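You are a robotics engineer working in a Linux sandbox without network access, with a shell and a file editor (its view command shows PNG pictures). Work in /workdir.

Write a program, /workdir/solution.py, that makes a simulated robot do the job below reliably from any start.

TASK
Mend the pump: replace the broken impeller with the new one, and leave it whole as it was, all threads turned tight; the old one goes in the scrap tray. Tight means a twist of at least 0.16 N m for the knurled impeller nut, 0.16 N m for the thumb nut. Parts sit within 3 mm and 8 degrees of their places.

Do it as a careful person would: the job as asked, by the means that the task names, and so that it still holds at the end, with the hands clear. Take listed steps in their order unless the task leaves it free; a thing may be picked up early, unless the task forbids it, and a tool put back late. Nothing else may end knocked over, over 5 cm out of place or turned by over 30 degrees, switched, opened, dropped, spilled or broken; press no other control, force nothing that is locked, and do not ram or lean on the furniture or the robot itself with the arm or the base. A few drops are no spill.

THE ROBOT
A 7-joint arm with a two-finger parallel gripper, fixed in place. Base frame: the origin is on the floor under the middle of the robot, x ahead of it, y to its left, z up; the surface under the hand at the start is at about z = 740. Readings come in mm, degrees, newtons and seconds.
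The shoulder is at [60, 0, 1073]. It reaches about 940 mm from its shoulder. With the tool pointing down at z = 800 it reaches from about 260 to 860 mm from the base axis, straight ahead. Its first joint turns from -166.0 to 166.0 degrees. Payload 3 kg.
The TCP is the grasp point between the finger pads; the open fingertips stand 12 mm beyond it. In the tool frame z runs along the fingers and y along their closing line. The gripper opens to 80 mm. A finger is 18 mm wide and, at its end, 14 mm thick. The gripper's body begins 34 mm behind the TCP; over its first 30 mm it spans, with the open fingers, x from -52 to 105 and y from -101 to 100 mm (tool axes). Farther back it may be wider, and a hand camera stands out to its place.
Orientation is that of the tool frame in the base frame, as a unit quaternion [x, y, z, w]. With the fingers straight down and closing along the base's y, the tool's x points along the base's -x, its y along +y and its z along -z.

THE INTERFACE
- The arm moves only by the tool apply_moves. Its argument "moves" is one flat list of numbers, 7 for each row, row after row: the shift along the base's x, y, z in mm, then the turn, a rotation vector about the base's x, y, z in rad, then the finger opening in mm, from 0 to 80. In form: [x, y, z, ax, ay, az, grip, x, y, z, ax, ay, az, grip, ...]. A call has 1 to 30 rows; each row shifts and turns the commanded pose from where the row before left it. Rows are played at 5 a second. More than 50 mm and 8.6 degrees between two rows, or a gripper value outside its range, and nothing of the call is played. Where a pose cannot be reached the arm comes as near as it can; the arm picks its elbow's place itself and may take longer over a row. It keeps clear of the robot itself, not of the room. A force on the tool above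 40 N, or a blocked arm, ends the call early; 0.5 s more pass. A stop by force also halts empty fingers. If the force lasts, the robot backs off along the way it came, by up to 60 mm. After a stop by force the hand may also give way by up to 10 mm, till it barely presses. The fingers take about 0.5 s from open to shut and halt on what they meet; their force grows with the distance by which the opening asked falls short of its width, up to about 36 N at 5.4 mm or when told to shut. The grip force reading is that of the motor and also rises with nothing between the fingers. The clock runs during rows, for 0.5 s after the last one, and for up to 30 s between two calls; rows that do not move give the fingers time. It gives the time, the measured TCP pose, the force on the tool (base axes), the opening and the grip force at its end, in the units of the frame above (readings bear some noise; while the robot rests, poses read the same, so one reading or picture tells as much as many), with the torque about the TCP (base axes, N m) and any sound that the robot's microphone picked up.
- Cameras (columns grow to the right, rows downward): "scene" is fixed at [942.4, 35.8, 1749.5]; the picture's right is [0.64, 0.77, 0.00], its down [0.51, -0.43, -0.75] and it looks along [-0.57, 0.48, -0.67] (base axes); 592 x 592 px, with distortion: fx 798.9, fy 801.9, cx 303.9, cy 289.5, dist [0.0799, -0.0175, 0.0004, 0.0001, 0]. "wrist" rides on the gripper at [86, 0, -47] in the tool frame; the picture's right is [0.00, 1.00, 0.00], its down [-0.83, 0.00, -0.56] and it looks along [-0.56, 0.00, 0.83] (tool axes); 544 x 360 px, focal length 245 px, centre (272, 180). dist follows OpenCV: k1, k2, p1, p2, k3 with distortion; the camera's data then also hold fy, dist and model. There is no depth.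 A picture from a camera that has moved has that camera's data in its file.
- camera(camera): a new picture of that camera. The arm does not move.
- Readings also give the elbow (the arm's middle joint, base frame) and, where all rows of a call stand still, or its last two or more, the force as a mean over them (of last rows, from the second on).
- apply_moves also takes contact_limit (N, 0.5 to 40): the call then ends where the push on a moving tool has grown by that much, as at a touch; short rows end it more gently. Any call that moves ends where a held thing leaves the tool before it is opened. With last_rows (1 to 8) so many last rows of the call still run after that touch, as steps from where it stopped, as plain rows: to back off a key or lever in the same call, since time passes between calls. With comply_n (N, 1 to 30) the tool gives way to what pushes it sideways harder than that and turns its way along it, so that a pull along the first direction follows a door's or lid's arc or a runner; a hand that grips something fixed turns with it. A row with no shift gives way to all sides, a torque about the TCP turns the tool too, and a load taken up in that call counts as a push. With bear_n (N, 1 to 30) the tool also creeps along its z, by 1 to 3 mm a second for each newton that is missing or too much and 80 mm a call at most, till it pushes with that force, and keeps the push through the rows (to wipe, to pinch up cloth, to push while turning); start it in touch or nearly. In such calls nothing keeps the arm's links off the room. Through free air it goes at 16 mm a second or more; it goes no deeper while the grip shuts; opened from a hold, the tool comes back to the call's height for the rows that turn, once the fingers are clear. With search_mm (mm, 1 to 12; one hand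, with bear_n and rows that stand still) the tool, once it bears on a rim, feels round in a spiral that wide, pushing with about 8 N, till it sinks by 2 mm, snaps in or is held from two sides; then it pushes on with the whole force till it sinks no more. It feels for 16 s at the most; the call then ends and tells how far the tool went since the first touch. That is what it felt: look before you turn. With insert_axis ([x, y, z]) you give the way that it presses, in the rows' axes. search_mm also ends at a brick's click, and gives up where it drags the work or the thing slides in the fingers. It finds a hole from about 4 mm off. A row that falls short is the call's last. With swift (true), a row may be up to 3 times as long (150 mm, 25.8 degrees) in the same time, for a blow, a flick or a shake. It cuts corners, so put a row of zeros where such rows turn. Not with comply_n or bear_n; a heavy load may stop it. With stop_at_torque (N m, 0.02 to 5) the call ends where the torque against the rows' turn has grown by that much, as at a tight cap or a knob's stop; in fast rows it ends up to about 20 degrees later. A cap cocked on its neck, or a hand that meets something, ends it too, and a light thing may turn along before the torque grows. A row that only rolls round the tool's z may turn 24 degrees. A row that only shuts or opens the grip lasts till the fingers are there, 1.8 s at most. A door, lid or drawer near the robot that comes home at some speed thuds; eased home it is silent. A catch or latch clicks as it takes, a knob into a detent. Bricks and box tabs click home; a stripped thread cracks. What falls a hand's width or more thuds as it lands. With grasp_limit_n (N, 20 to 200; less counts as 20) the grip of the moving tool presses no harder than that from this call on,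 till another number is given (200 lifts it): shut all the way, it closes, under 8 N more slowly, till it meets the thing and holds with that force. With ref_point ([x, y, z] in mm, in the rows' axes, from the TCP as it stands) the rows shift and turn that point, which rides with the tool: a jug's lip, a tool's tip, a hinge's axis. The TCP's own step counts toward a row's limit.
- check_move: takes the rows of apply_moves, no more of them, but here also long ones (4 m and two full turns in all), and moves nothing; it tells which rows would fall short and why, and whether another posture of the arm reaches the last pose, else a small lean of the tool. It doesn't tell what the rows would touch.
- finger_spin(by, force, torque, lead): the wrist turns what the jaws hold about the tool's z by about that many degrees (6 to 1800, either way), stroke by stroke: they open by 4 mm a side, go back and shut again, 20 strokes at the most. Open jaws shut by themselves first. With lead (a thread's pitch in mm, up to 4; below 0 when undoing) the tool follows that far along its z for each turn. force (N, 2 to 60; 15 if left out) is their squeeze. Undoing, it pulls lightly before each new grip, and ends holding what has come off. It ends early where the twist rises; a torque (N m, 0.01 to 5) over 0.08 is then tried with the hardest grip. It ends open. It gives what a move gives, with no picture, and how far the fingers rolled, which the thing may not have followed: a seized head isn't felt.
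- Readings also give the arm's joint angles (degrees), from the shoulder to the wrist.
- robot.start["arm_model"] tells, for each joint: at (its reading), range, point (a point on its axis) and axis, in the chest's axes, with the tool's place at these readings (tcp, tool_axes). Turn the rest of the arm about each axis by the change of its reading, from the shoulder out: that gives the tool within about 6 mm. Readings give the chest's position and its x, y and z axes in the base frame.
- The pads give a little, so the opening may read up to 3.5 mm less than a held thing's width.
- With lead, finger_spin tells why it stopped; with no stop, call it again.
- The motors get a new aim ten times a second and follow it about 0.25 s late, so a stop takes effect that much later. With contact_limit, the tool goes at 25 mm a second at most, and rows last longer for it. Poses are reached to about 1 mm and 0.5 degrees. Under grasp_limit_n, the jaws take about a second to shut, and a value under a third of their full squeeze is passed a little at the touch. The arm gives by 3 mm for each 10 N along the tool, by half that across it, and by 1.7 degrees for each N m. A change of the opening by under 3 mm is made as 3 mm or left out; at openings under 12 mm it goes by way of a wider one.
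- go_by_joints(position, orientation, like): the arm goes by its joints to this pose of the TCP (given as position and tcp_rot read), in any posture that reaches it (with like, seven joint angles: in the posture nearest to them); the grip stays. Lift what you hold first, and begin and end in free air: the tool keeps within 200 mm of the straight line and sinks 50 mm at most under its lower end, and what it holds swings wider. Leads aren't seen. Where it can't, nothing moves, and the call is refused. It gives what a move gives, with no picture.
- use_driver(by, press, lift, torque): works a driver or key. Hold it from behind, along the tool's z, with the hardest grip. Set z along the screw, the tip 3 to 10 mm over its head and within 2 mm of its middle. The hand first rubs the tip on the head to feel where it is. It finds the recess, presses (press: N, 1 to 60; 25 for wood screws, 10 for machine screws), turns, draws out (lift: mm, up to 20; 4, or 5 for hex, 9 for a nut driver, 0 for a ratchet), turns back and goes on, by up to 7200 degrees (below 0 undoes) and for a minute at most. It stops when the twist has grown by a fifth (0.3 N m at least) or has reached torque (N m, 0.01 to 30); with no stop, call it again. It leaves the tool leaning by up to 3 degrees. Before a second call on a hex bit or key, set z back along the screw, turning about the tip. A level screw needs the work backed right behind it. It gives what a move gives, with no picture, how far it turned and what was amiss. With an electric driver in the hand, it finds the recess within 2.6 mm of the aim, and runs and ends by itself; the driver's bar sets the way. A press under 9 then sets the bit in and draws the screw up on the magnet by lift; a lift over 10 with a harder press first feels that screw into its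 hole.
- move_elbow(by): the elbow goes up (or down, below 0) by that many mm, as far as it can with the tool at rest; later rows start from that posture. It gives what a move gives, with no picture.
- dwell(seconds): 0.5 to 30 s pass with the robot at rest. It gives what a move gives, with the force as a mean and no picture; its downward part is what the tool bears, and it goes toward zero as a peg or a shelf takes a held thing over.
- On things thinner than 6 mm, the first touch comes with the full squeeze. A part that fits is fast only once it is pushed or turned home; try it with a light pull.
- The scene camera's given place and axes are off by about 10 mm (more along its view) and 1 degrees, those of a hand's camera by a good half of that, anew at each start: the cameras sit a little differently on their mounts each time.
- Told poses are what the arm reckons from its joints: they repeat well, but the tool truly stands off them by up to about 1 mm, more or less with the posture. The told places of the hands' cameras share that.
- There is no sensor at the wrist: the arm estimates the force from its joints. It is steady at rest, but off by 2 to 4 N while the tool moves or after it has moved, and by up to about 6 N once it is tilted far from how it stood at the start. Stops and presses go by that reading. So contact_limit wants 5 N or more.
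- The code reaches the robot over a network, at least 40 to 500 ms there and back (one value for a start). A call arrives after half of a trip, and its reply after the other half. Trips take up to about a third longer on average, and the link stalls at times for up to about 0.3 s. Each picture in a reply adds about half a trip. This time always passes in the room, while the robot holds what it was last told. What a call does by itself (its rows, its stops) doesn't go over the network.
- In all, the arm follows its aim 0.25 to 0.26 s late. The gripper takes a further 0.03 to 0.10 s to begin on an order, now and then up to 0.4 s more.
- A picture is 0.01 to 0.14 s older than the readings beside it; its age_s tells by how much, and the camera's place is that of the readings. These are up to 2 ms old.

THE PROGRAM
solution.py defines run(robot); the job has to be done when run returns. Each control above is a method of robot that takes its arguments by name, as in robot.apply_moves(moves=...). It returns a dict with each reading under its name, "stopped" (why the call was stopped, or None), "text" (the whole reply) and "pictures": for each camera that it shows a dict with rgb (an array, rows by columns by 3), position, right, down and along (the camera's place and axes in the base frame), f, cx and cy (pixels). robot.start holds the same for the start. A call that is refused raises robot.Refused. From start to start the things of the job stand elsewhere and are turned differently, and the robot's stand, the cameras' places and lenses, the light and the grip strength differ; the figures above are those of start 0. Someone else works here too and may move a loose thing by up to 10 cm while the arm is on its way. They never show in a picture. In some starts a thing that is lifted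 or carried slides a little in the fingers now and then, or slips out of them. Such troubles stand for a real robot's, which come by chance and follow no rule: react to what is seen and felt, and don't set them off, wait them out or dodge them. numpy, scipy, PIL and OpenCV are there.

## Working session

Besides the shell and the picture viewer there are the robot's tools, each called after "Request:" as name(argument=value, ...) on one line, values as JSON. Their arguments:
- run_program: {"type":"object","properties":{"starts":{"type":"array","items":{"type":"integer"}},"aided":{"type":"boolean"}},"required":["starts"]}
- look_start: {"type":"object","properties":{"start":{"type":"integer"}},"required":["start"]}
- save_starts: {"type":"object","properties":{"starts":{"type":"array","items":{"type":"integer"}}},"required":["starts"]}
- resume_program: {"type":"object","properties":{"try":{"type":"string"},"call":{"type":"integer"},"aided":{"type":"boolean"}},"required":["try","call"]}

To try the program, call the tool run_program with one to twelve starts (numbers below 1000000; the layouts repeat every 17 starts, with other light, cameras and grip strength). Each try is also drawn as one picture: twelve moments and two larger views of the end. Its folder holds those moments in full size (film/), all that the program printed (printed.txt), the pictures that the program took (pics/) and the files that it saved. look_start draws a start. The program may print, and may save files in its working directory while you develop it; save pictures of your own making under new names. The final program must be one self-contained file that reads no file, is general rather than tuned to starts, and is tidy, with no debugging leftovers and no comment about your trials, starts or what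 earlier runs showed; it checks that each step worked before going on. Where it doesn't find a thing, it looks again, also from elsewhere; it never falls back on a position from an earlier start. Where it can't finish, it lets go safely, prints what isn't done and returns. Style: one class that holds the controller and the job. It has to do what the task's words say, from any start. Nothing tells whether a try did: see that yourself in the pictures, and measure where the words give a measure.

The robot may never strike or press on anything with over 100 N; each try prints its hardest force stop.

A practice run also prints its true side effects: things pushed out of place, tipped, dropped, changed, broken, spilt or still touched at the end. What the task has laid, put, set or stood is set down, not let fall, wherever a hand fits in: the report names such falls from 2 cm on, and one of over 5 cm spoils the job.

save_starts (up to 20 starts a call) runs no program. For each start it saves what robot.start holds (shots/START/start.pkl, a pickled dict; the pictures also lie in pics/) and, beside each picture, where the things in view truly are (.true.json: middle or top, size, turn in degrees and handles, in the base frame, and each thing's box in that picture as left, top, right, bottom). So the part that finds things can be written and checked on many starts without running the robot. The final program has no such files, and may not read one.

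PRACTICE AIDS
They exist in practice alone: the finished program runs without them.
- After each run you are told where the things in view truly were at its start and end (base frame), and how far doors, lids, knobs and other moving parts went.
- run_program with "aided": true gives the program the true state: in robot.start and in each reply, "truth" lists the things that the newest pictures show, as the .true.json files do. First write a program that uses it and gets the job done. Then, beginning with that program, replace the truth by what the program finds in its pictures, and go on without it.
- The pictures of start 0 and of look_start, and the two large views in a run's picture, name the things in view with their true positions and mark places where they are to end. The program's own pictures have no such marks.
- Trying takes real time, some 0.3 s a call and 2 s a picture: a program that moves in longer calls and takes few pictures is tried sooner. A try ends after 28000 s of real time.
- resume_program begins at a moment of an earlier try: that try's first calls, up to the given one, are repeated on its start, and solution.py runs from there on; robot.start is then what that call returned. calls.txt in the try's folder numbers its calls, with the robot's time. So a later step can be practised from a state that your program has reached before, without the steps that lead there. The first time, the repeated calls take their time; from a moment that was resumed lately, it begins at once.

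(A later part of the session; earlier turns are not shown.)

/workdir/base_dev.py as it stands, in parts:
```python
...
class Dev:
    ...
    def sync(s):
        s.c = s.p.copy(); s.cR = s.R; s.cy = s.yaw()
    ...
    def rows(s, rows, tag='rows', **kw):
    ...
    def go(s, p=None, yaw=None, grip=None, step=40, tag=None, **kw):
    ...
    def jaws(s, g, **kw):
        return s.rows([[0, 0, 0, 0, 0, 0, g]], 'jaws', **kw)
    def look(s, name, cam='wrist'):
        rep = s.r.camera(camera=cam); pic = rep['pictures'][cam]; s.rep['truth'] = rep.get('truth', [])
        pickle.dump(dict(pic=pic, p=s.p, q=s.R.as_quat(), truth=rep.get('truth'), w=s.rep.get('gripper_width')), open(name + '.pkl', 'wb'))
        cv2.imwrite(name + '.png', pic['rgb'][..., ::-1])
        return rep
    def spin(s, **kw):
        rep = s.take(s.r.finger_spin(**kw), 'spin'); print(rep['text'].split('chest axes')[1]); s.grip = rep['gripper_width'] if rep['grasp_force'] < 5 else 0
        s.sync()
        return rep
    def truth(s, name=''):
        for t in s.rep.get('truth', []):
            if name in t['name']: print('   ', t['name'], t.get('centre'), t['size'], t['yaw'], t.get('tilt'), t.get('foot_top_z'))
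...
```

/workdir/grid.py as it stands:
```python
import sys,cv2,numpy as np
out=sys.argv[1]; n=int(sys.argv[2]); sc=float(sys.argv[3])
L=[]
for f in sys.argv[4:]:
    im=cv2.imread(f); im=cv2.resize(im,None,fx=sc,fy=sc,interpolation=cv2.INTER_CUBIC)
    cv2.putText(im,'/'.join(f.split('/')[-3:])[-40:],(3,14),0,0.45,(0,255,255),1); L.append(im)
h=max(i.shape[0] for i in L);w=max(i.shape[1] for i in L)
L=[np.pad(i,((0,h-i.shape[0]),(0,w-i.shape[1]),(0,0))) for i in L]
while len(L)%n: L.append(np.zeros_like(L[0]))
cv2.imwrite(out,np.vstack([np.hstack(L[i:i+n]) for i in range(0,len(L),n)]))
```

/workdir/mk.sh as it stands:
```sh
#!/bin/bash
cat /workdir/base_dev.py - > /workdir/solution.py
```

Request:
resume_program(try="007_start0", call=135, aided=true)

```text
start 0: the program ran to its end; ended at 551 s after 78 calls; force stops 0; side effects: none; picture: runs/008_start0/film.png
truly, at the start (base frame, mm): new impeller middle [315.0, 517.0, 753.0], turned 45.0 degrees; suction plate middle [200.0, 665.0, 815.0], turned 0.0 degrees; strainer cage middle [200.0, 665.0, 831.0], turned 0.0 degrees; thumb nut middle [200.0, 719.0, 845.0], turned 0.0 degrees; thumb nut middle [153.0, 638.0, 845.0], turned 0.0 degrees; thumb nut middle [247.0, 638.0, 845.0], turned 0.0 degrees; scrap top [395.0, 687.0, 744.0], turned -63.0 degrees
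truly, at the end (base frame, mm): new impeller middle [315.0, 517.0, 753.0], turned 45.0 degrees; suction plate middle [-239.0, 660.0, 749.0], turned 1.0 degrees; strainer cage middle [-99.0, 641.0, 761.0], turned 0.0 degrees; broken impeller middle [200.0, 665.0, 813.0], turned 0.0 degrees; scrap top [407.0, 687.0, 744.0], turned -63.0 degrees; scrap tray middle [407.0, 687.0, 755.0], turned -63.0 degrees
1.8 gf=35.7 j3=45.2 j7=-119.3  
[pull] t=489.7 p=[199.3, 664.9, 837.6] yaw=221.8 tilt=[-0.1  0.2] F=[-1.5, 6.7, -5.9] T=[-0.34, 0.09, -0.04] w=21.8 gf=35.8 j3=45.3 j7=-119.4  
[back] t=493.1 p=[199.9, 664.2, 837.1] yaw=29.4 tilt=[-0.1  0.1] F=[-0.7, 0.9, 1.2] T=[-0.14, -0.13, -0.06] w=32.7 gf=0.1 j3=12.3 j7=55.4  
[fwd] t=495.8 p=[199.5, 665.4, 838.2] yaw=221.8 tilt=[-0.1  0.1] F=[-1.9, 1.1, 0.9] T=[0.08, 0.17, -0.06] w=22.1 gf=36.2 j3=45.0 j7=-119.8  
[pull] t=496.8 p=[199.5, 665.4, 838.2] yaw=221.8 tilt=[-0.1  0.1] F=[-1.4, 3.3, -5.1] T=[0.11, 0.17, -0.06] w=22.1 gf=35.8 j3=45.0 j7=-119.8  
[back] t=500.7 p=[200.8, 664.4, 837.7] yaw=29.2 tilt=[ 0.4 -0.1] F=[0.5, -0.9, 2.8] T=[0.02, 0.0, 0.07] w=33.0 gf=0.0 j3=11.7 j7=55.7  
[fwd] t=503.4 p=[199.5, 664.8, 838.7] yaw=221.9 tilt=[0.1 0.1] F=[-0.9, 0.2, 2.0] T=[0.15, 0.03, -0.02] w=21.8 gf=35.9 j3=44.7 j7=-119.9  
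[pull] t=504.4 p=[200.1, 664.1, 842.3] yaw=221.7 tilt=[0.2 0.2] F=[-0.2, -1.9, 1.4] T=[0.14, -0.06, -0.17] w=21.8 gf=35.7 j3=44.8 j7=-119.7  
    new impeller [315.0, 517.0, 753.0] [77.0, 78.0, 27.0] 45.0 0 [740.0, 767.0]
    knurled impeller nut [201.0, 664.0, 857.0] [23.0, 23.0, 14.0] 146.0 0 [850.0, 864.0]
    broken impeller [200.0, 665.0, 800.0] [77.0, 78.0, 27.0] 0.0 0 [787.0, 814.0]
[jaws] t=517.0 p=[30.1, 689.6, 752.8] yaw=89.8 tilt=[-0.1  0.2] F=[1.0, 1.2, 1.7] T=[-0.23, 0.0, -0.04] w=39.9 gf=0.0 j3=21.9 j7=17.8  
    new impeller [315.0, 517.0, 753.0] [77.0, 78.0, 27.0] 45.0 0 [740.0, 767.0]
    knurled impeller nut [25.0, 722.0, 752.0] [23.0, 23.0, 14.0] 8.0 90 [740.0, 763.0]
[down] t=526.9 p=[200.0, 664.4, 815.9] yaw=89.9 tilt=[-0.  -0.3] F=[-1.4, 0.2, 3.5] T=[-0.13, -0.25, -0.02] w=36.0 gf=0.1 j3=22.6 j7=1.5  
[jaws] t=528.4 p=[199.6, 664.5, 816.3] yaw=90.4 tilt=[ 0.  -0.3] F=[-2.3, 0.4, 3.0] T=[-0.04, -0.28, 0.05] w=22.4 gf=36.3 j3=22.7 j7=1.1  
[lift] t=531.2 p=[201.1, 666.0, 851.1] yaw=90.3 tilt=[0.2 0. ] F=[0.4, -0.2, 1.1] T=[-0.1, 0.11, 0.02] w=0.0 gf=27.7 j3=24.0 j7=0.3 stopped in row 12: the held thing left the tool; t 
    new impeller [315.0, 517.0, 753.0] [77.0, 78.0, 27.0] 45.0 0 [740.0, 767.0]
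    knurled impeller nut [25.0, 722.0, 752.0] [23.0, 23.0, 14.0] 8.0 90 [740.0, 763.0]
    broken impeller [200.0, 665.0, 813.0] [77.0, 78.0, 27.0] 0.0 4 [796.0, 831.0]
[jaws] t=540.9 p=[395.2, 687.3, 756.6] yaw=90.0 tilt=[0.1 0.1] F=[1.0, -0.4, 4.5] T=[-0.09, 0.07, 0.0] w=39.9 gf=0.5 j3=18.5 j7=-17.3  
    broken impeller [200.0, 665.0, 813.0] [77.0, 78.0, 27.0] 0.0 4 [796.0, 831.0]
```

```bash
cd /workdir; tail -1 runs/008_start0/calls.txt; cat /workdir/runs/008_start0/printed.txt | grep -v -e back  | cut -c1-200;  python3 grid.py v/a.png 2 1.6 runs/008_start0/a[1-8].png
```

```text
213 550.8 s camera
[jaws] t=423.5 p=[-240.4, 660.5, 764.6] yaw=90.0 tilt=[0. 0.] F=[-0.4, -0.5, 0.5] T=[-0.02, -0.1, 0.04] w=59.7 gf=0.2 j3=23.6 j7=38.2  
[fwd] t=434.6 p=[199.4, 665.4, 830.0] yaw=221.9 tilt=[-0.   0.4] F=[-3.3, 1.2, 1.9] T=[0.08, -0.17, -0.07] w=21.8 gf=35.9 j3=44.8 j7=-119.4  
[fwd] t=439.9 p=[199.8, 665.5, 830.7] yaw=222.1 tilt=[-0.1 -0. ] F=[-1.9, 4.0, 1.1] T=[0.02, -0.14, 0.03] w=21.4 gf=36.4 j3=44.5 j7=-119.8  
[fwd] t=446.2 p=[199.4, 665.3, 831.7] yaw=221.9 tilt=[-0.1 -0. ] F=[-0.6, 3.4, -1.8] T=[-0.18, 0.07, 0.01] w=21.8 gf=36.1 j3=44.4 j7=-119.8  
[fwd] t=451.5 p=[199.2, 665.3, 832.4] yaw=221.9 tilt=[-0.2  0.3] F=[-3.2, 1.3, 0.2] T=[0.06, -0.1, 0.03] w=21.8 gf=36.7 j3=44.3 j7=-119.9  
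[fwd] t=456.8 p=[199.3, 665.1, 833.4] yaw=221.9 tilt=[-0.1  0.1] F=[-1.4, 1.0, 1.0] T=[0.12, 0.03, 0.07] w=21.4 gf=36.0 j3=44.2 j7=-119.9  
[fwd] t=461.8 p=[199.0, 665.1, 834.4] yaw=221.7 tilt=[-0.1  0.3] F=[-1.0, 3.5, 0.8] T=[-0.17, 0.06, -0.06] w=21.8 gf=36.5 j3=44.1 j7=-119.7  
[fwd] t=466.9 p=[199.5, 665.3, 835.2] yaw=221.6 tilt=[-0.1  0.2] F=[-4.7, 3.2, 0.3] T=[-0.14, -0.23, 0.05] w=22.1 gf=36.6 j3=44.9 j7=-119.3  
[pull] t=468.0 p=[199.5, 665.3, 835.2] yaw=221.6 tilt=[-0.1  0.2] F=[-4.1, 5.7, -5.5] T=[-0.09, -0.25, 0.04] w=22.1 gf=36.3 j3=44.9 j7=-119.3  
[fwd] t=474.1 p=[199.5, 665.4, 835.8] yaw=221.9 tilt=[-0.1  0.3] F=[-1.5, 1.2, 0.8] T=[-0.05, 0.07, -0.03] w=21.8 gf=35.4 j3=44.7 j7=-119.8  
[pull] t=475.1 p=[199.5, 665.4, 835.8] yaw=221.9 tilt=[-0.1  0.3] F=[-0.9, 3.6, -5.2] T=[0.01, 0.05, -0.03] w=21.8 gf=36.4 j3=44.7 j7=-119.8  
[fwd] t=481.4 p=[199.5, 665.5, 836.4] yaw=221.9 tilt=[0.1 0.1] F=[-2.0, 2.3, 1.5] T=[-0.21, -0.11, -0.08] w=21.4 gf=36.5 j3=45.7 j7=-119.4  
[pull] t=482.5 p=[199.6, 665.5, 836.4] yaw=221.9 tilt=[-0.1  0.2] F=[-2.9, 5.7, -4.7] T=[-0.16, -0.13, -0.07] w=21.4 gf=35.8 j3=45.7 j7=-119.4  
[fwd] t=488.6 p=[199.3, 664.9, 837.6] yaw=221.7 tilt=[-0.1  0.3] F=[-2.7, 3.9, 2.5] T=[-0.48, 0.08, -0.04] w=21.8 gf=35.7 j3=45.2 j7=-119.3  
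[pull] t=489.7 p=[199.3, 664.9, 837.6] yaw=221.8 tilt=[-0.1  0.2] F=[-1.5, 6.7, -5.9] T=[-0.34, 0.09, -0.04] w=21.8 gf=35.8 j3=45.3 j7=-119.4  
[fwd] t=495.8 p=[199.5, 665.4, 838.2] yaw=221.8 tilt=[-0.1  0.1] F=[-1.9, 1.1, 0.9] T=[0.08, 0.17, -0.06] w=22.1 gf=36.2 j3=45.0 j7=-119.8  
[pull] t=496.8 p=[199.5, 665.4, 838.2] yaw=221.8 tilt=[-0.1  0.1] F=[-1.4, 3.3, -5.1] T=[0.11, 0.17, -0.06] w=22.1 gf=35.8 j3=45.0 j7=-119.8  
[fwd] t=503.4 p=[199.5, 664.8, 838.7] yaw=221.9 tilt=[0.1 0.1] F=[-0.9, 0.2, 2.0] T=[0.15, 0.03, -0.02] w=21.8 gf=35.9 j3=44.7 j7=-119.9  
[pull] t=504.4 p=[200.1, 664.1, 842.3] yaw=221.7 tilt=[0.2 0.2] F=[-0.2, -1.9, 1.4] T=[0.14, -0.06, -0.17] w=21.8 gf=35.7 j3=44.8 j7=-119.7  
    new impeller [315.0, 517.0, 753.0] [77.0, 78.0, 27.0] 45.0 0 [740.0, 767.0]
    knurled impeller nut [201.0, 664.0, 857.0] [23.0, 23.0, 14.0] 146.0 0 [850.0, 864.0]
    broken impeller [200.0, 665.0, 800.0] [77.0, 78.0, 27.0] 0.0 0 [787.0, 814.0]
[jaws] t=517.0 p=[30.1, 689.6, 752.8] yaw=89.8 tilt=[-0.1  0.2] F=[1.0, 1.2, 1.7] T=[-0.23, 0.0, -0.04] w=39.9 gf=0.0 j3=21.9 j7=17.8  
    new impeller [315.0, 517.0, 753.0] [77.0, 78.0, 27.0] 45.0 0 [740.0, 767.0]
    knurled impeller nut [25.0, 722.0, 752.0] [23.0, 23.0, 14.0] 8.0 90 [740.0, 763.0]
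[down] t=526.9 p=[200.0, 664.4, 815.9] yaw=89.9 tilt=[-0.  -0.3] F=[-1.4, 0.2, 3.5] T=[-0.13, -0.25, -0.02] w=36.0 gf=0.1 j3=22.6 j7=1.5  
[jaws] t=528.4 p=[199.6, 664.5, 816.3] yaw=90.4 tilt=[ 0.  -0.3] F=[-2.3, 0.4, 3.0] T=[-0.04, -0.28, 0.05] w=22.4 gf=36.3 j3=22.7 j7=1.1  
[lift] t=531.2 p=[201.1, 666.0, 851.1] yaw=90.3 tilt=[0.2 0. ] F=[0.4, -0.2, 1.1] T=[-0.1, 0.11, 0.02] w=0.0 gf=27.7 j3=24.0 j7=0.3 stopped in row 12: the held thing left the tool; t 
    new impeller [315.0, 517.0, 753.0] [77.0, 78.0, 27.0] 45.0 0 [740.0, 767.0]
    knurled impeller nut [25.0, 722.0, 752.0] [23.0, 23.0, 14.0] 8.0 90 [740.0, 763.0]
    broken impeller [200.0, 665.0, 813.0] [77.0, 78.0, 27.0] 0.0 4 [796.0, 831.0]
[jaws] t=540.9 p=[395.2, 687.3, 756.6] yaw=90.0 tilt=[0.1 0.1] F=[1.0, -0.4, 4.5] T=[-0.09, 0.07, 0.0] w=39.9 gf=0.5 j3=18.5 j7=-17.3  
    broken impeller [200.0, 665.0, 813.0] [77.0, 78.0, 27.0] 0.0 4 [796.0, 831.0]
```

View /workdir/v/a.png

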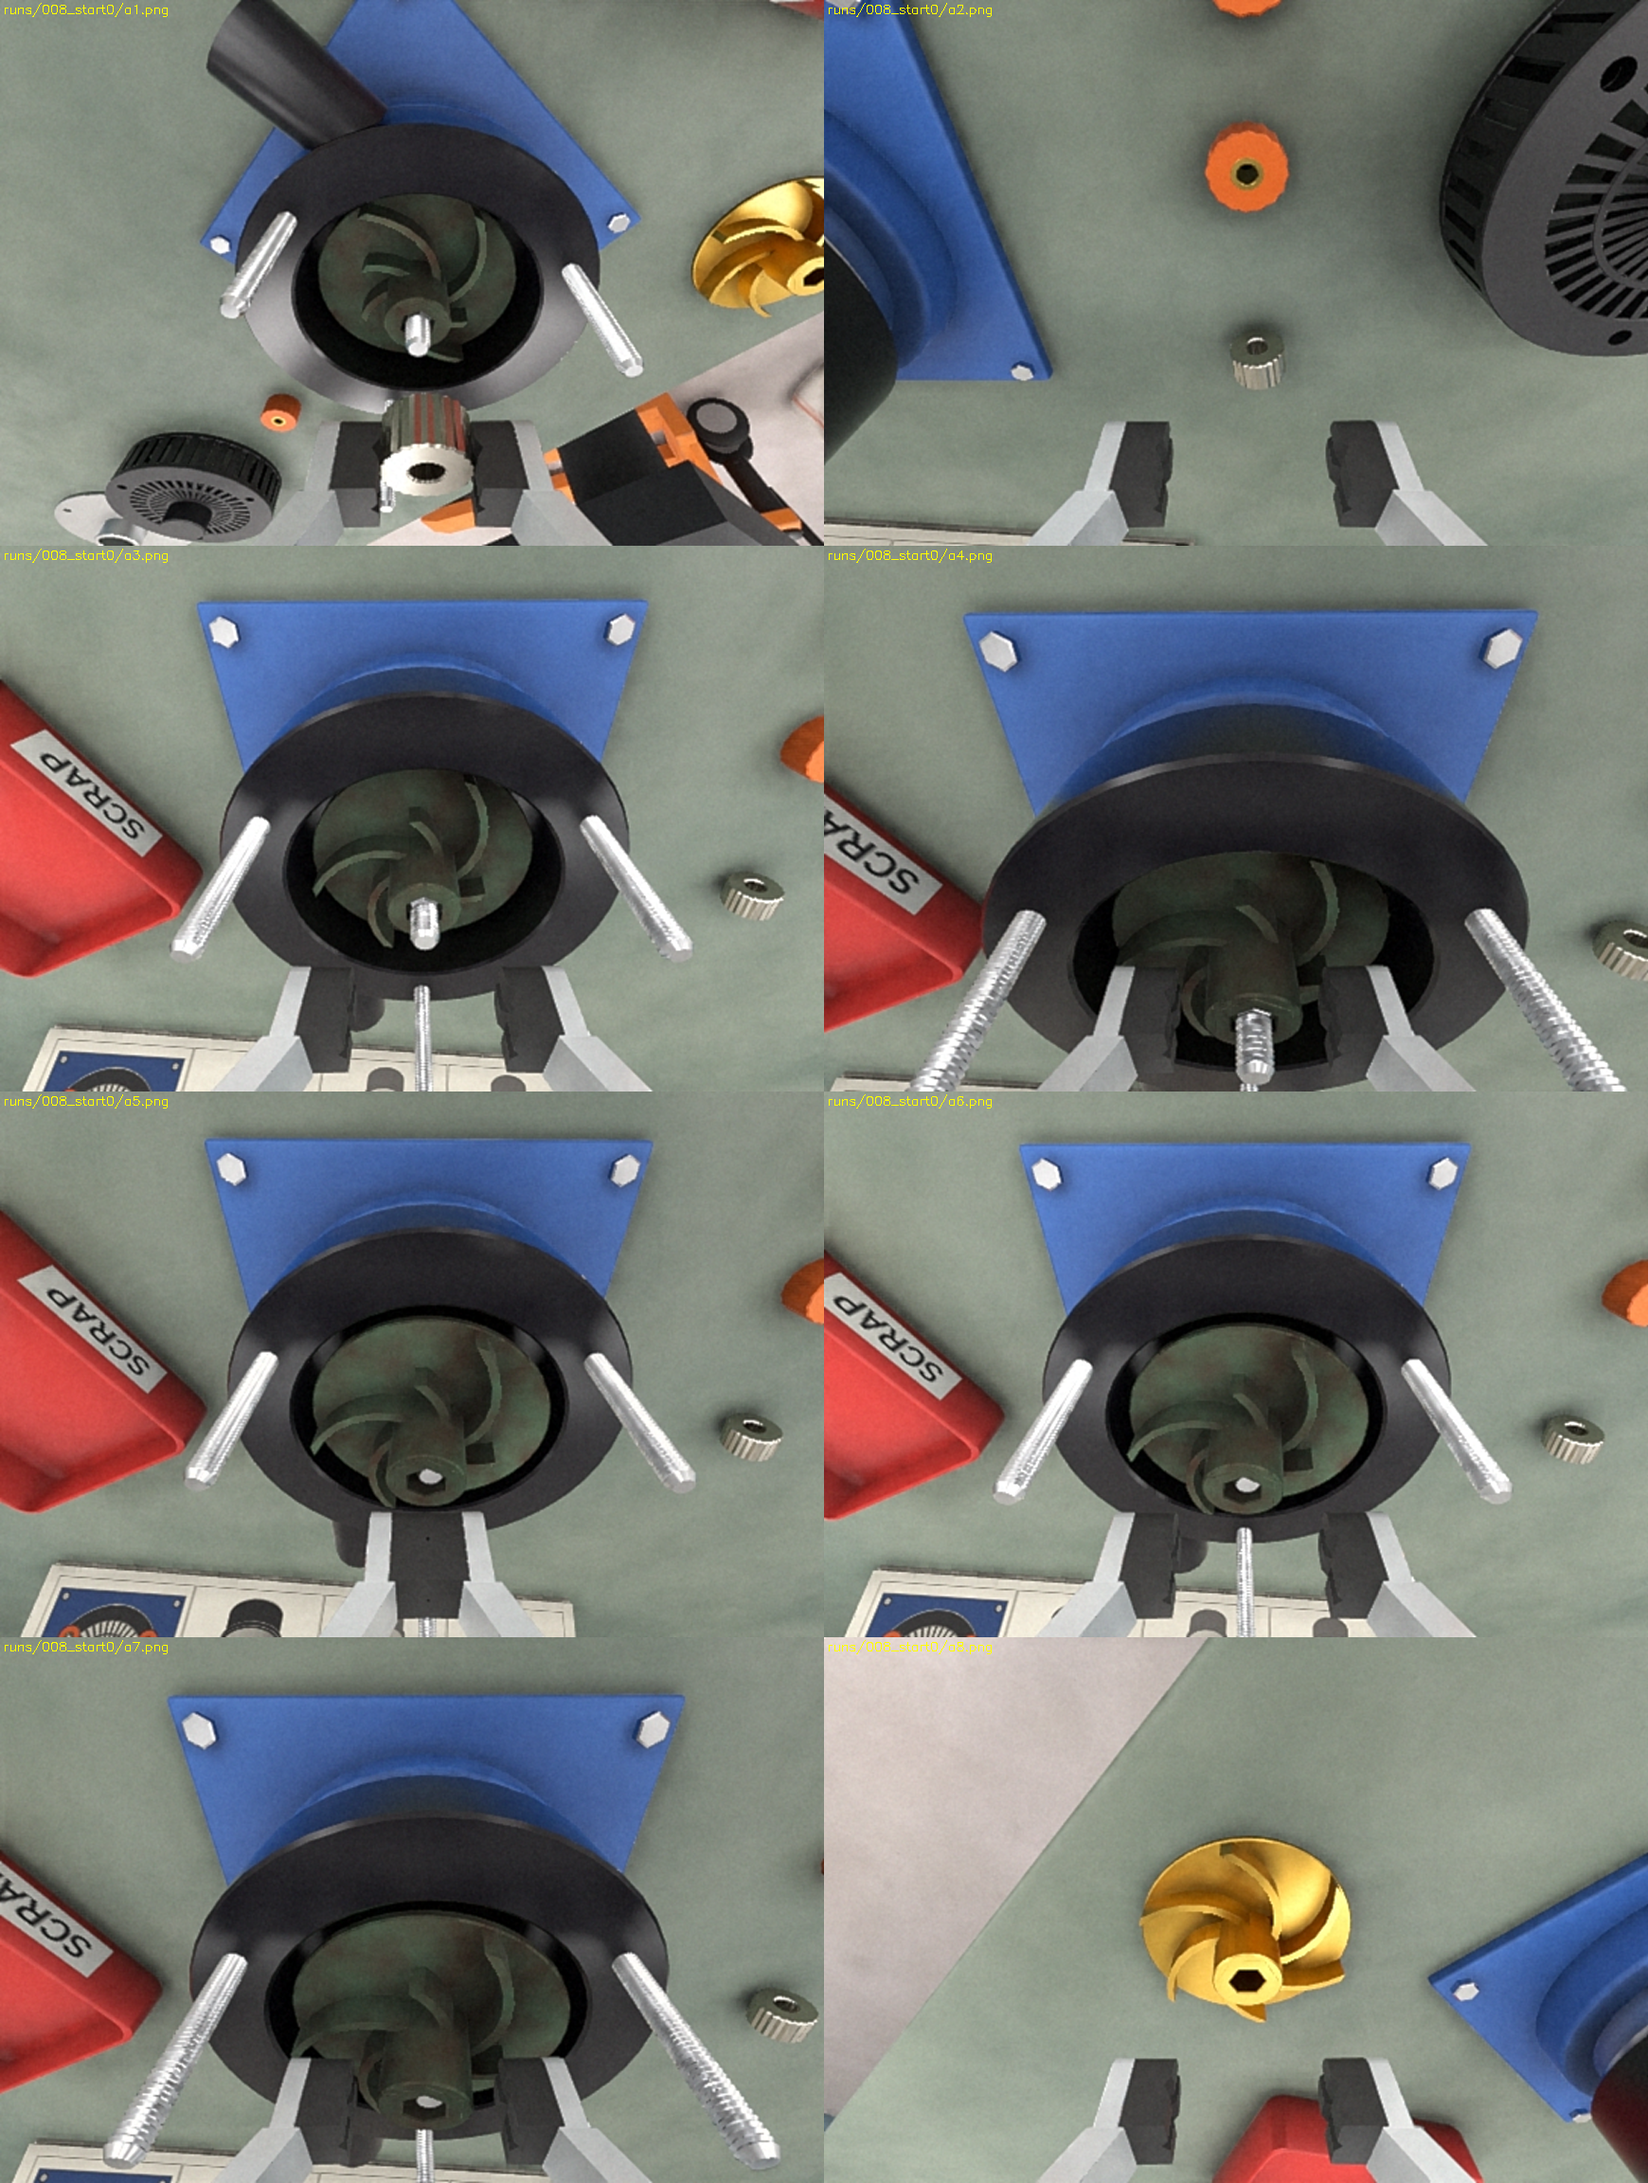

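```bash
cd /workdir; sed -n 178,213p runs/008_start0/calls.txt | tr '\n' ';'; cat runs/008_start0/printed.txt | grep -n SHORT; python3 - <<'E'
import pickle
for n in ['a1','a2','a3','a4','a5','a6','a7','a8']:
    d=pickle.load(open(f'/workdir/runs/008_start0/{n}.pkl','rb'))
    print(n,d['p'],d['w'],[(t['name'],t.get('centre',t.get('top'))) for t in d['truth'] if t['name'] in('scrap','knurled impeller nut')])
E
```

```text
178 504.4 s apply_moves;179 506.1 s apply_moves;180 506.2 s camera;181 507.3 s apply_moves;182 511.6 s apply_moves;183 513.0 s apply_moves;184 515.9 s apply_moves;185 517.0 s apply_moves;186 518.4 s apply_moves;187 519.5 s apply_moves;188 519.6 s camera;189 520.9 s apply_moves;190 522.6 s apply_moves;191 523.6 s apply_moves;192 523.7 s camera;193 526.9 s apply_moves;194 527.0 s camera;195 527.2 s camera;196 528.4 s apply_moves;197 531.2 s apply_moves;198 531.4 s camera;199 532.5 s apply_moves;200 534.2 s apply_moves;201 535.6 s apply_moves;202 539.9 s apply_moves;203 540.9 s apply_moves;204 542.4 s apply_moves;205 544.0 s apply_moves;206 545.0 s apply_moves;207 545.2 s camera;208 546.1 s apply_moves;209 546.2 s camera;210 547.5 s apply_moves;211 549.4 s apply_moves;212 550.6 s apply_moves;213 550.8 s camera;a1 [199.9 663.6 866.9] 21.8 [('knurled impeller nut', [201.0, 664.0, 857.0]), ('scrap', [395.0, 687.0, 744.0])]
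a2 [ 29.8 690.6 820.2] 39.9 [('knurled impeller nut', [25.0, 722.0, 752.0]), ('scrap', [395.0, 687.0, 744.0])]
a3 [199.8 665.3 849.7] 36.0 [('knurled impeller nut', [25.0, 722.0, 752.0]), ('scrap', [395.0, 687.0, 744.0])]
a4 [200.  664.4 815.9] 36.0 [('knurled impeller nut', [25.0, 722.0, 752.0]), ('scrap', [395.0, 687.0, 744.0])]
a5 [201.1 666.  851.1] 0.0 [('knurled impeller nut', [25.0, 722.0, 752.0]), ('scrap', [395.0, 687.0, 744.0])]
a6 [199.2 665.2 850.7] 36.0 [('knurled impeller nut', [25.0, 722.0, 752.0]), ('scrap', [407.0, 687.0, 744.0])]
a7 [200.1 664.9 830.5] 36.0 [('knurled impeller nut', [25.0, 722.0, 752.0]), ('scrap', [407.0, 687.0, 744.0])]
a8 [315.1 517.7 810.9] 36.0 [('knurled impeller nut', [25.0, 722.0, 752.0]), ('scrap', [407.0, 687.0, 744.0])]
```

```bash
cd /workdir && ./mk.sh <<'E'

def run(robot):
    d = Dev(robot); d.grip = 0
    xy=[30,690]; yaw=90
    def st(n): d.look(n); d.truth('knurl')
    d.go([*d.c[:2], 920],tag='1'); st('a1'); d.go([*xy, 920], yaw,tag='2'); st('a2'); d.go([*xy, 770], yaw,tag='3'); st('a3')
    d.go([*xy, 735], yaw, step=2, contact_limit=6,tag='4'); print(d.rep['stopped']); st('a4')
    d.jaws(40); st('a5'); d.go([*xy, 800]); st('a6')
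    d.go([30,690,920]); d.go([200,665,920]); d.go([200,665,850], 90, grip=36)
    d.go([200,665,812], 90, step=3, contact_limit=8, tag='down'); d.look('a7')
    d.jaws(0)
    for i in range(8):
        d.go(d.c+[0,0,5], step=2.5, tag='lift'); d.look('b%d'%i); d.truth('broken')
E
```

```text
(no output)
```

Request:
resume_program(try="008_start0", call=180, aided=true)

```text
start 0: the program ran to its end; ended at 535 s after 34 calls; force stops 0; side effects: rw worn is still touched; picture: runs/009_start0/film.png
truly, at the start (base frame, mm): new impeller middle [315.0, 517.0, 753.0], turned 45.0 degrees; suction plate middle [200.0, 665.0, 815.0], turned 0.0 degrees; strainer cage middle [200.0, 665.0, 831.0], turned 0.0 degrees; thumb nut middle [200.0, 719.0, 845.0], turned 0.0 degrees; thumb nut middle [153.0, 638.0, 845.0], turned 0.0 degrees; thumb nut middle [247.0, 638.0, 845.0], turned 0.0 degrees; scrap top [395.0, 687.0, 744.0], turned -63.0 degrees
truly, at the end (base frame, mm): new impeller middle [315.0, 517.0, 753.0], turned 45.0 degrees; suction plate middle [-240.0, 660.0, 749.0], turned 0.0 degrees; strainer cage middle [-99.0, 641.0, 761.0], turned 0.0 degrees; knurled impeller nut middle [31.0, 690.0, 747.0], turned 15.0 degrees; thumb nut middle [30.0, 641.0, 747.0], turned 21.0 degrees; thumb nut middle [30.0, 540.0, 747.0], turned 179.0 degrees; thumb nut middle [31.0, 590.0, 747.0], turned 15.0 degrees; broken impeller middle [201.0, 665.0, 833.0], turned 0.0 degrees; scrap top [395.0, 687.0, 744.0], turned -63.0 degrees; scrap tray middle [395.0, 687.0, 755.0], turned -63.0 degrees; leaflet middle [288.0, 994.0, 873.0], turned -8.0 degrees
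ng as the tool got
    knurled impeller nut [31.0, 690.0, 747.0] [23.0, 23.0, 14.0] 15.0 0 [740.0, 754.0]
[jaws] t=514.8 p=[30.4, 690.1, 763.4] yaw=90.4 tilt=[0. 0.] F=[-1.5, 0.0, 1.4] T=[-0.01, -0.2, 0.02] w=40.3 gf=0.0 j3=22.5 j7=17.1  
    knurled impeller nut [31.0, 690.0, 747.0] [23.0, 23.0, 14.0] 15.0 0 [740.0, 754.0]
    knurled impeller nut [31.0, 690.0, 747.0] [23.0, 23.0, 14.0] 15.0 0 [740.0, 754.0]
[down] t=523.5 p=[200.1, 665.2, 812.4] yaw=89.8 tilt=[0.  0.2] F=[0.7, -0.3, 2.3] T=[-0.1, 0.23, 0.02] w=36.3 gf=0.0 j3=22.6 j7=1.7  
[jaws] t=524.7 p=[199.8, 665.3, 812.5] yaw=89.8 tilt=[0.  0.2] F=[-0.2, -0.7, 1.8] T=[-0.1, 0.16, 0.0] w=22.4 gf=36.4 j3=22.6 j7=1.7  
[lift] t=525.8 p=[199.8, 665.3, 812.5] yaw=89.8 tilt=[0.  0.2] F=[0.8, 3.9, -8.1] T=[-0.03, 0.1, 0.01] w=22.4 gf=35.8 j3=22.7 j7=1.7  
    broken impeller [200.0, 665.0, 800.0] [77.0, 78.0, 27.0] 0.0 0 [787.0, 814.0]
[lift] t=527.0 p=[199.8, 664.8, 813.7] yaw=89.8 tilt=[-0.1 -0.2] F=[0.8, 6.1, -16.6] T=[0.19, -0.16, 0.06] w=22.4 gf=35.6 j3=22.7 j7=1.6  
SHORT 01, 0.0006, 1.0]]
    broken impeller [200.0, 665.0, 801.0] [77.0, 78.0, 27.0] 0.0 0 [787.0, 814.0]
[lift] t=528.3 p=[199.6, 663.7, 817.6] yaw=89.8 tilt=[-0.2 -0.3] F=[0.6, 3.5, -18.5] T=[0.12, -0.04, -0.05] w=22.4 gf=35.7 j3=22.9 j7=1.4  
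    broken impeller [200.0, 665.0, 801.0] [77.0, 78.0, 27.0] 0.0 0 [788.0, 815.0]
[lift] t=529.8 p=[199.7, 664.6, 832.3] yaw=89.8 tilt=[-0.2  0. ] F=[-1.4, -1.2, -17.9] T=[-0.11, 0.07, 0.09] w=22.4 gf=36.7 j3=23.5 j7=1.1  
SHORT 0]]
    broken impeller [200.0, 665.0, 812.0] [77.0, 78.0, 27.0] 0.0 1 [797.0, 826.0]
[lift] t=531.0 p=[199.7, 665.2, 836.7] yaw=89.8 tilt=[-0.1 -0.1] F=[-1.8, -2.4, -20.0] T=[0.05, 0.05, -0.18] w=22.1 gf=35.7 j3=23.6 j7=1.0  
    broken impeller [200.0, 665.0, 815.0] [77.0, 78.0, 27.0] 0.0 2 [799.0, 830.0]
[lift] t=532.3 p=[200.6, 666.7, 850.7] yaw=89.9 tilt=[0.3 0.6] F=[-2.2, 0.5, -3.2] T=[-0.11, -0.28, -0.08] w=22.1 gf=36.1 j3=23.9 j7=1.0  
SHORT 0]]
    broken impeller [201.0, 666.0, 827.0] [77.0, 78.0, 27.0] 0.0 4 [810.0, 843.0]
[lift] t=533.6 p=[200.3, 665.2, 852.3] yaw=89.9 tilt=[-0.2  0. ] F=[-1.1, 0.3, -4.5] T=[-0.08, -0.11, -0.07] w=22.1 gf=36.1 j3=24.2 j7=0.7  
    broken impeller [201.0, 665.0, 830.0] [77.0, 78.0, 27.0] 0.0 5 [813.0, 847.0]
[lift] t=534.9 p=[200.2, 665.3, 854.3] yaw=89.8 tilt=[-0.1 -0.1] F=[-1.5, -0.2, -0.2] T=[-0.01, -0.25, -0.01] w=22.1 gf=36.1 j3=24.3 j7=0.6  
    broken impeller [201.0, 665.0, 833.0] [77.0, 78.0, 27.0] 0.0 5 [815.0, 850.0]
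```

```bash
cd /workdir; tail -1 runs/009_start0/calls.txt; head -16 /workdir/runs/009_start0/printed.txt  | cut -c1-200;  python3 grid.py v/a.png 3 1.1 runs/009_start0/a[1-7].png runs/009_start0/b[1357].png
```

```text
214 535.0 s camera
[1] t=505.5 p=[200.2, 664.3, 920.3] yaw=221.6 tilt=[ 0.  -0.4] F=[-0.8, -1.2, 0.4] T=[0.21, -0.04, 0.01] w=21.4 gf=35.9 j3=49.6 j7=-122.3  
    knurled impeller nut [201.0, 664.0, 904.0] [23.0, 23.0, 14.0] 146.0 0 [897.0, 911.0]
[2] t=509.8 p=[30.4, 689.7, 920.7] yaw=90.3 tilt=[ 0.1 -0.1] F=[-1.9, -2.1, 0.0] T=[0.11, -0.17, -0.04] w=21.4 gf=35.6 j3=28.5 j7=14.1  
    knurled impeller nut [31.0, 690.0, 904.0] [23.0, 23.0, 14.0] 15.0 0 [897.0, 911.0]
[3] t=511.4 p=[30.4, 690.4, 770.2] yaw=90.4 tilt=[-0.   0.2] F=[-1.0, -2.3, 1.7] T=[0.11, 0.0, 0.04] w=21.4 gf=36.3 j3=22.8 j7=17.1  
    knurled impeller nut [31.0, 690.0, 753.0] [23.0, 23.0, 14.0] 15.0 0 [746.0, 760.0]
[4] t=513.6 p=[30.3, 690.1, 763.4] yaw=90.4 tilt=[0. 0.] F=[-1.3, -0.4, 1.7] T=[0.0, -0.14, 0.05] w=21.4 gf=36.1 j3=22.5 j7=17.1 stopped in row 6: the force on the tool changed by 
stopped in row 6: the force on the tool changed by as much as was asked; the commanded pose now lies on the row's line, as far along as the tool got
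    knurled impeller nut [31.0, 690.0, 747.0] [23.0, 23.0, 14.0] 15.0 0 [740.0, 754.0]
[jaws] t=514.8 p=[30.4, 690.1, 763.4] yaw=90.4 tilt=[0. 0.] F=[-1.5, 0.0, 1.4] T=[-0.01, -0.2, 0.02] w=40.3 gf=0.0 j3=22.5 j7=17.1  
    knurled impeller nut [31.0, 690.0, 747.0] [23.0, 23.0, 14.0] 15.0 0 [740.0, 754.0]
    knurled impeller nut [31.0, 690.0, 747.0] [23.0, 23.0, 14.0] 15.0 0 [740.0, 754.0]
[down] t=523.5 p=[200.1, 665.2, 812.4] yaw=89.8 tilt=[0.  0.2] F=[0.7, -0.3, 2.3] T=[-0.1, 0.23, 0.02] w=36.3 gf=0.0 j3=22.6 j7=1.7  
[jaws] t=524.7 p=[199.8, 665.3, 812.5] yaw=89.8 tilt=[0.  0.2] F=[-0.2, -0.7, 1.8] T=[-0.1, 0.16, 0.0] w=22.4 gf=36.4 j3=22.6 j7=1.7  
[lift] t=525.8 p=[199.8, 665.3, 812.5] yaw=89.8 tilt=[0.  0.2] F=[0.8, 3.9, -8.1] T=[-0.03, 0.1, 0.01] w=22.4 gf=35.8 j3=22.7 j7=1.7  
    broken impeller [200.0, 665.0, 800.0] [77.0, 78.0, 27.0] 0.0 0 [787.0, 814.0]
```

View /workdir/v/a.png

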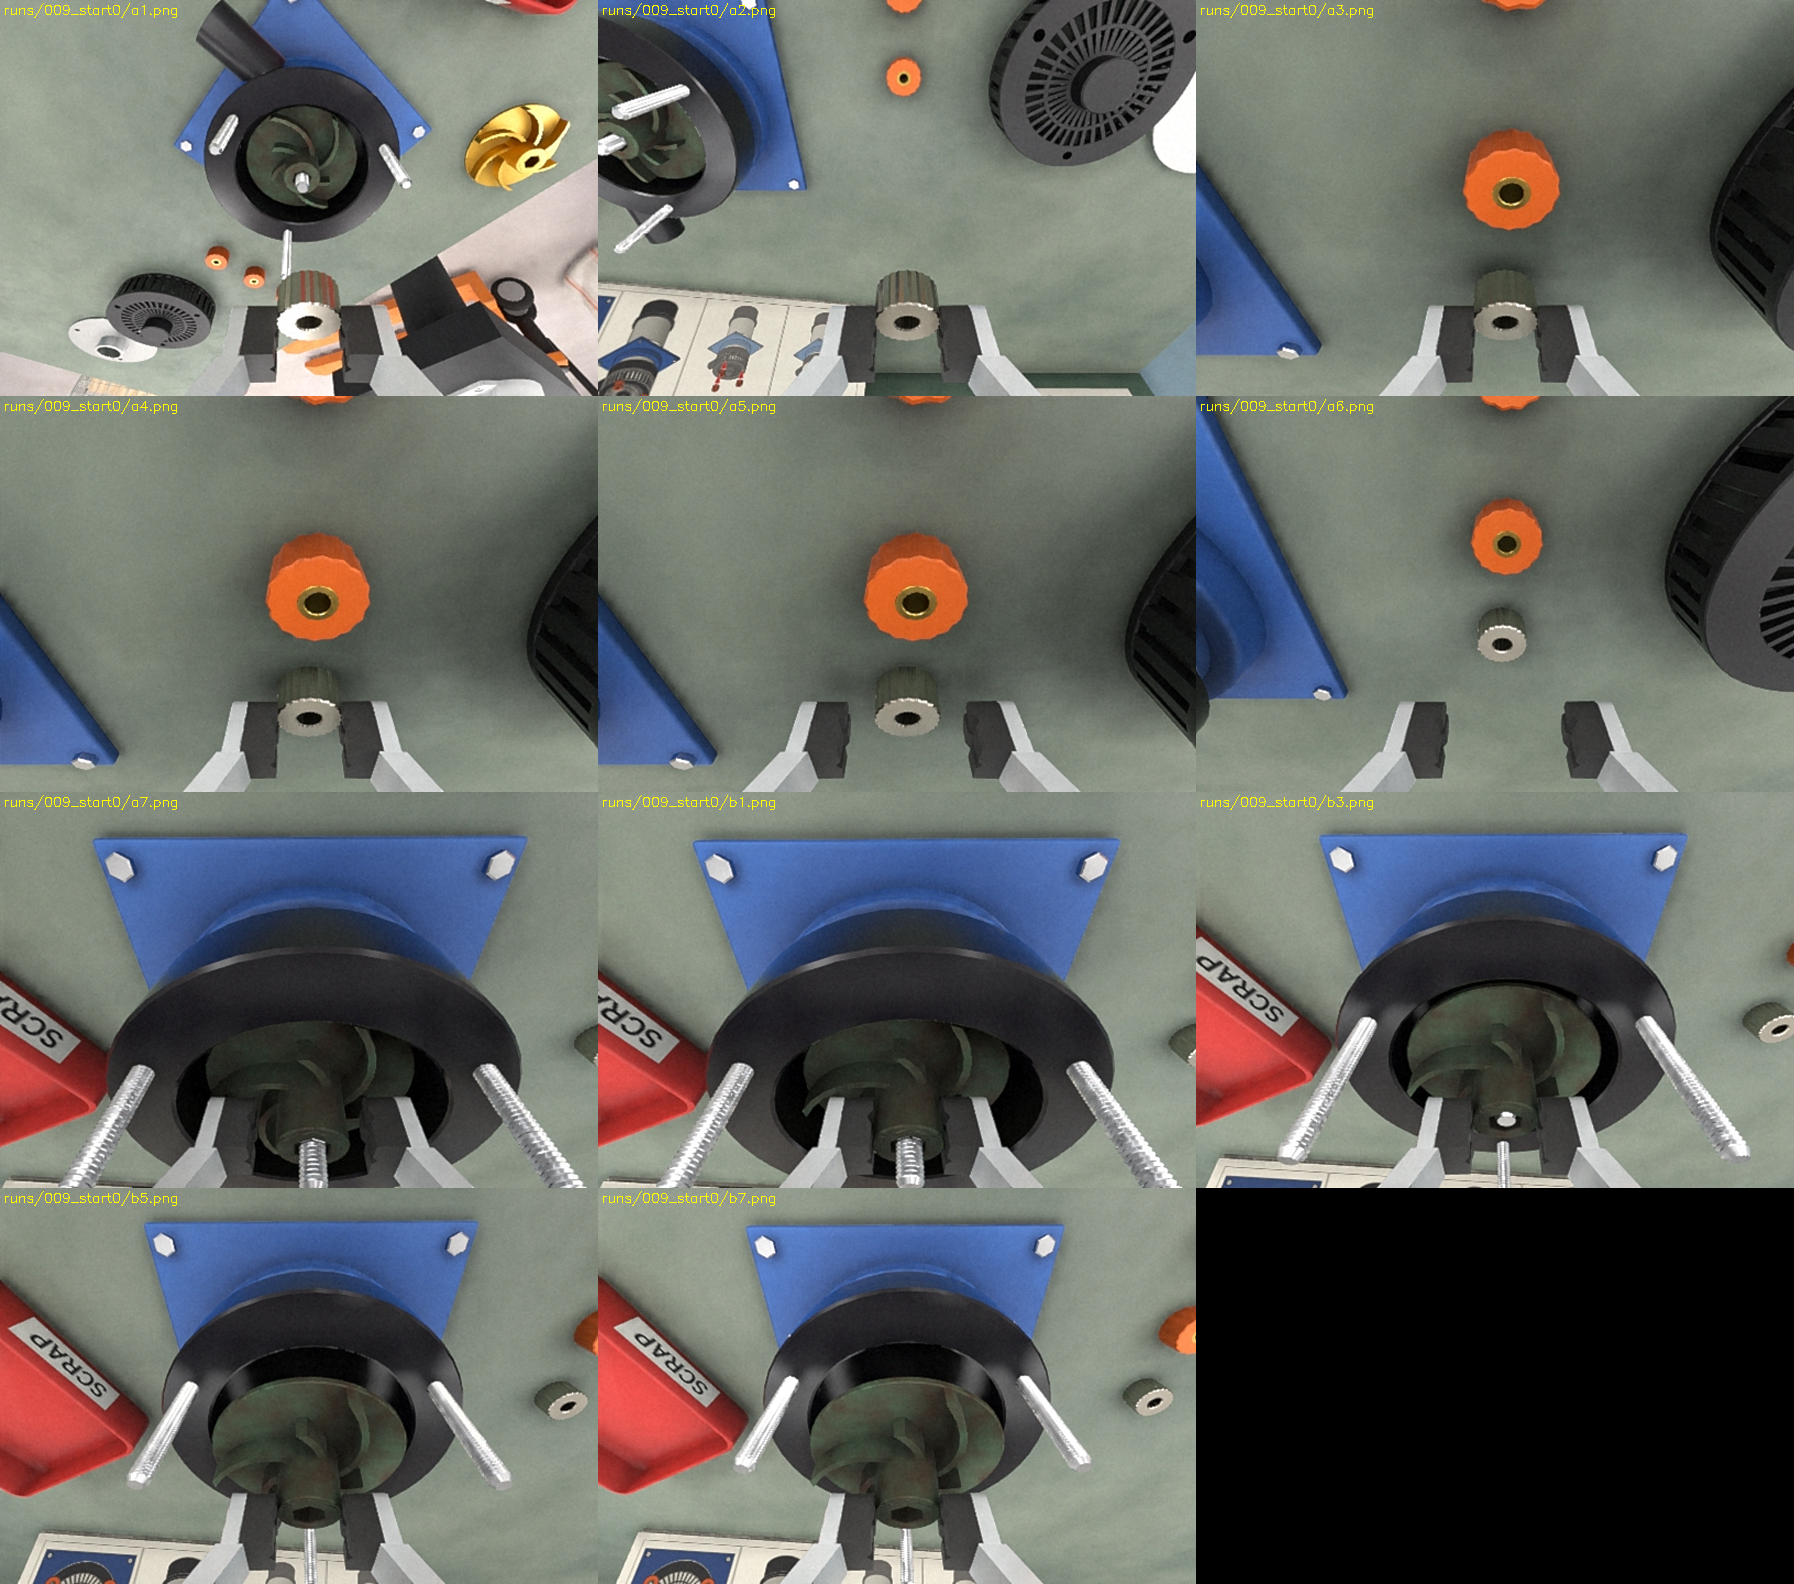

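```bash
cd /workdir && ./mk.sh <<'E'

def run(robot):
    d = Dev(robot)
    d.go([153.2,638,950], 120); d.go([153.2,638,890], 120, grip=36); d.go([153.2,638,851.5], 120, step=10)
    d.jaws(0)
    for i in range(7): d.rows([[0,0,2,0,0,0,0]], 'pull')
    d.jaws(36); d.sync(); d.go([153.2,638,851.5], 120, step=10); d.jaws(0)
    for i in range(14):
        d.rows([[0,0,0,0,0,np.radians(-2 if i<6 else -6),0]], 'tight')
        if i in (5,9,13): d.look('a'); print([t['yaw'] for t in d.rep['truth'] if t['name']=='thumb nut'])
    d.jaws(36); d.jaws(0)
    for i in range(14):
        d.rows([[0,0,0,0,0,np.radians(2 if i<6 else 6),0]], 'loose')
        if i in (5,9,13): d.look('a'); print([t['yaw'] for t in d.rep['truth'] if t['name']=='thumb nut'])
    d.jaws(36)
    d.spin(by=360, lead=1.0, force=30, torque=0.25)
    d.look('a'); print([t['yaw'] for t in d.rep['truth'] if t['name']=='thumb nut'])
E
```

```text
(no output)
```

Request:
run_program(starts=[0], aided=true)

```text
start 0: the program ran to its end; ended at 62 s after 53 calls; force stops 0; side effects: none; picture: runs/010_start0/film.png
truly, at the start (base frame, mm): new impeller middle [315.0, 517.0, 753.0], turned 45.0 degrees; suction plate middle [200.0, 665.0, 815.0], turned 0.0 degrees; strainer cage middle [200.0, 665.0, 831.0], turned 0.0 degrees; thumb nut middle [200.0, 719.0, 845.0], turned 0.0 degrees; thumb nut middle [153.0, 638.0, 845.0], turned 0.0 degrees; thumb nut middle [247.0, 638.0, 845.0], turned 0.0 degrees; scrap top [395.0, 687.0, 744.0], turned -63.0 degrees
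truly, at the end (base frame, mm): new impeller middle [315.0, 517.0, 753.0], turned 45.0 degrees; suction plate middle [200.0, 665.0, 815.0], turned 0.0 degrees; strainer cage middle [200.0, 665.0, 831.0], turned 0.0 degrees; knurled impeller nut middle [200.0, 665.0, 821.0], turned 0.0 degrees; thumb nut middle [200.0, 719.0, 845.0], turned 0.0 degrees; thumb nut middle [153.0, 638.0, 845.0], turned -2.0 degrees; thumb nut middle [247.0, 638.0, 845.0], turned 0.0 degrees; scrap top [395.0, 687.0, 744.0], turned -63.0 degrees; scrap tray middle [395.0, 687.0, 755.0], turned -63.0 degrees; leaflet middle [288.0, 994.0, 873.0], turned -8.0 degrees
 
[loose] t=32.8 p=[152.6, 638.8, 859.7] yaw=61.4 tilt=[-0.   0.3] F=[-1.5, 1.9, 0.0] T=[-0.06, 0.1, -0.21] w=23.1 gf=35.9 j3=0.5 j7=20.6  
[loose] t=33.6 p=[152.6, 638.7, 859.7] yaw=63.5 tilt=[-0.   0.3] F=[-2.1, 1.1, -1.5] T=[0.03, 0.06, -0.26] w=23.1 gf=35.6 j3=0.9 j7=18.7  
[loose] t=34.5 p=[152.5, 638.6, 859.7] yaw=65.5 tilt=[-0.   0.3] F=[-0.5, 2.6, -0.5] T=[-0.11, 0.33, -0.1] w=23.4 gf=36.3 j3=1.4 j7=16.9  
[loose] t=35.3 p=[152.5, 638.4, 859.7] yaw=67.6 tilt=[-0.1  0.2] F=[-1.3, 2.1, -1.6] T=[-0.17, 0.2, -0.18] w=23.4 gf=35.5 j3=1.9 j7=14.8  
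[loose] t=36.2 p=[152.5, 638.4, 859.7] yaw=69.2 tilt=[-0.2  0.4] F=[-1.4, 1.5, -2.0] T=[-0.1, 0.26, -0.19] w=23.4 gf=35.9 j3=2.3 j7=13.3  
[loose] t=37.0 p=[152.5, 638.6, 859.8] yaw=71.6 tilt=[-0.1  0.2] F=[-2.3, 2.9, -1.3] T=[-0.19, -0.04, -0.33] w=23.4 gf=36.0 j3=2.7 j7=11.4  
[0.0, -8.0, 0.0]
[loose] t=38.0 p=[152.5, 638.5, 859.8] yaw=77.4 tilt=[-0.2  0.4] F=[-2.6, 0.8, -1.0] T=[0.09, -0.07, -0.18] w=23.4 gf=35.8 j3=3.9 j7=6.0  
[loose] t=38.9 p=[152.5, 638.5, 859.8] yaw=83.5 tilt=[-0.2  0.2] F=[-3.4, 1.3, 0.6] T=[0.0, -0.3, -0.18] w=23.4 gf=35.8 j3=5.2 j7=0.4  
[loose] t=39.9 p=[152.4, 638.5, 859.9] yaw=89.8 tilt=[-0.2  0.2] F=[-2.4, 1.7, 0.7] T=[-0.1, 0.16, -0.09] w=23.4 gf=36.2 j3=4.6 j7=-6.1  
[loose] t=40.7 p=[152.4, 638.6, 859.9] yaw=96.0 tilt=[-0.1 -0.1] F=[-4.3, -1.9, 0.3] T=[0.03, 0.09, -0.06] w=23.4 gf=36.4 j3=5.8 j7=-11.5  
[0.0, 16.0, 0.0]
[loose] t=41.7 p=[152.4, 638.6, 859.9] yaw=101.9 tilt=[-0.1 -0.2] F=[-2.8, -0.8, -0.1] T=[-0.06, -0.01, -0.06] w=23.4 gf=35.8 j3=7.0 j7=-16.7  
[loose] t=42.6 p=[152.3, 638.6, 859.9] yaw=107.8 tilt=[-0.1 -0.2] F=[-2.0, -0.3, 0.8] T=[-0.14, -0.01, 0.09] w=23.4 gf=36.3 j3=8.2 j7=-22.2  
[loose] t=43.5 p=[152.3, 638.6, 859.9] yaw=113.9 tilt=[-0.1 -0.2] F=[-4.9, -0.5, 1.2] T=[-0.1, -0.18, -0.19] w=23.4 gf=36.1 j3=9.4 j7=-27.5  
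[loose] t=44.3 p=[152.3, 638.6, 859.9] yaw=119.8 tilt=[-0.3 -0.2] F=[-3.0, 0.9, 2.9] T=[-0.27, 0.0, 0.03] w=23.4 gf=35.7 j3=10.6 j7=-32.9  
[0.0, 40.0, 0.0]
[jaws] t=45.6 p=[153.9, 638.7, 860.0] yaw=119.8 tilt=[0.1 0.2] F=[-1.5, 0.5, 3.4] T=[-0.17, -0.22, 0.04] w=35.6 gf=0.0 j3=10.5 j7=-32.8  
[spin] t=62.2 p=[152.5, 637.8, 859.9] yaw=98.6 tilt=[-0.3  0.1] F=[-0.5, 1.3, 0.7] T=[-0.18, -0.02, -0.01] w=37.6 gf=0.1 j3=9.5 j7=-12.5 the twist at the wrist rose to the torque asked fo 
: [[1.0, 0.0, 0.0], [0.0, 1.0, 0.0], [0.0, 0.0, 1.0]]
fingers rolled: 66.0
strokes: 2
stopped: the twist at the wrist rose to the torque asked for
[0.0, -2.0, 0.0]
```

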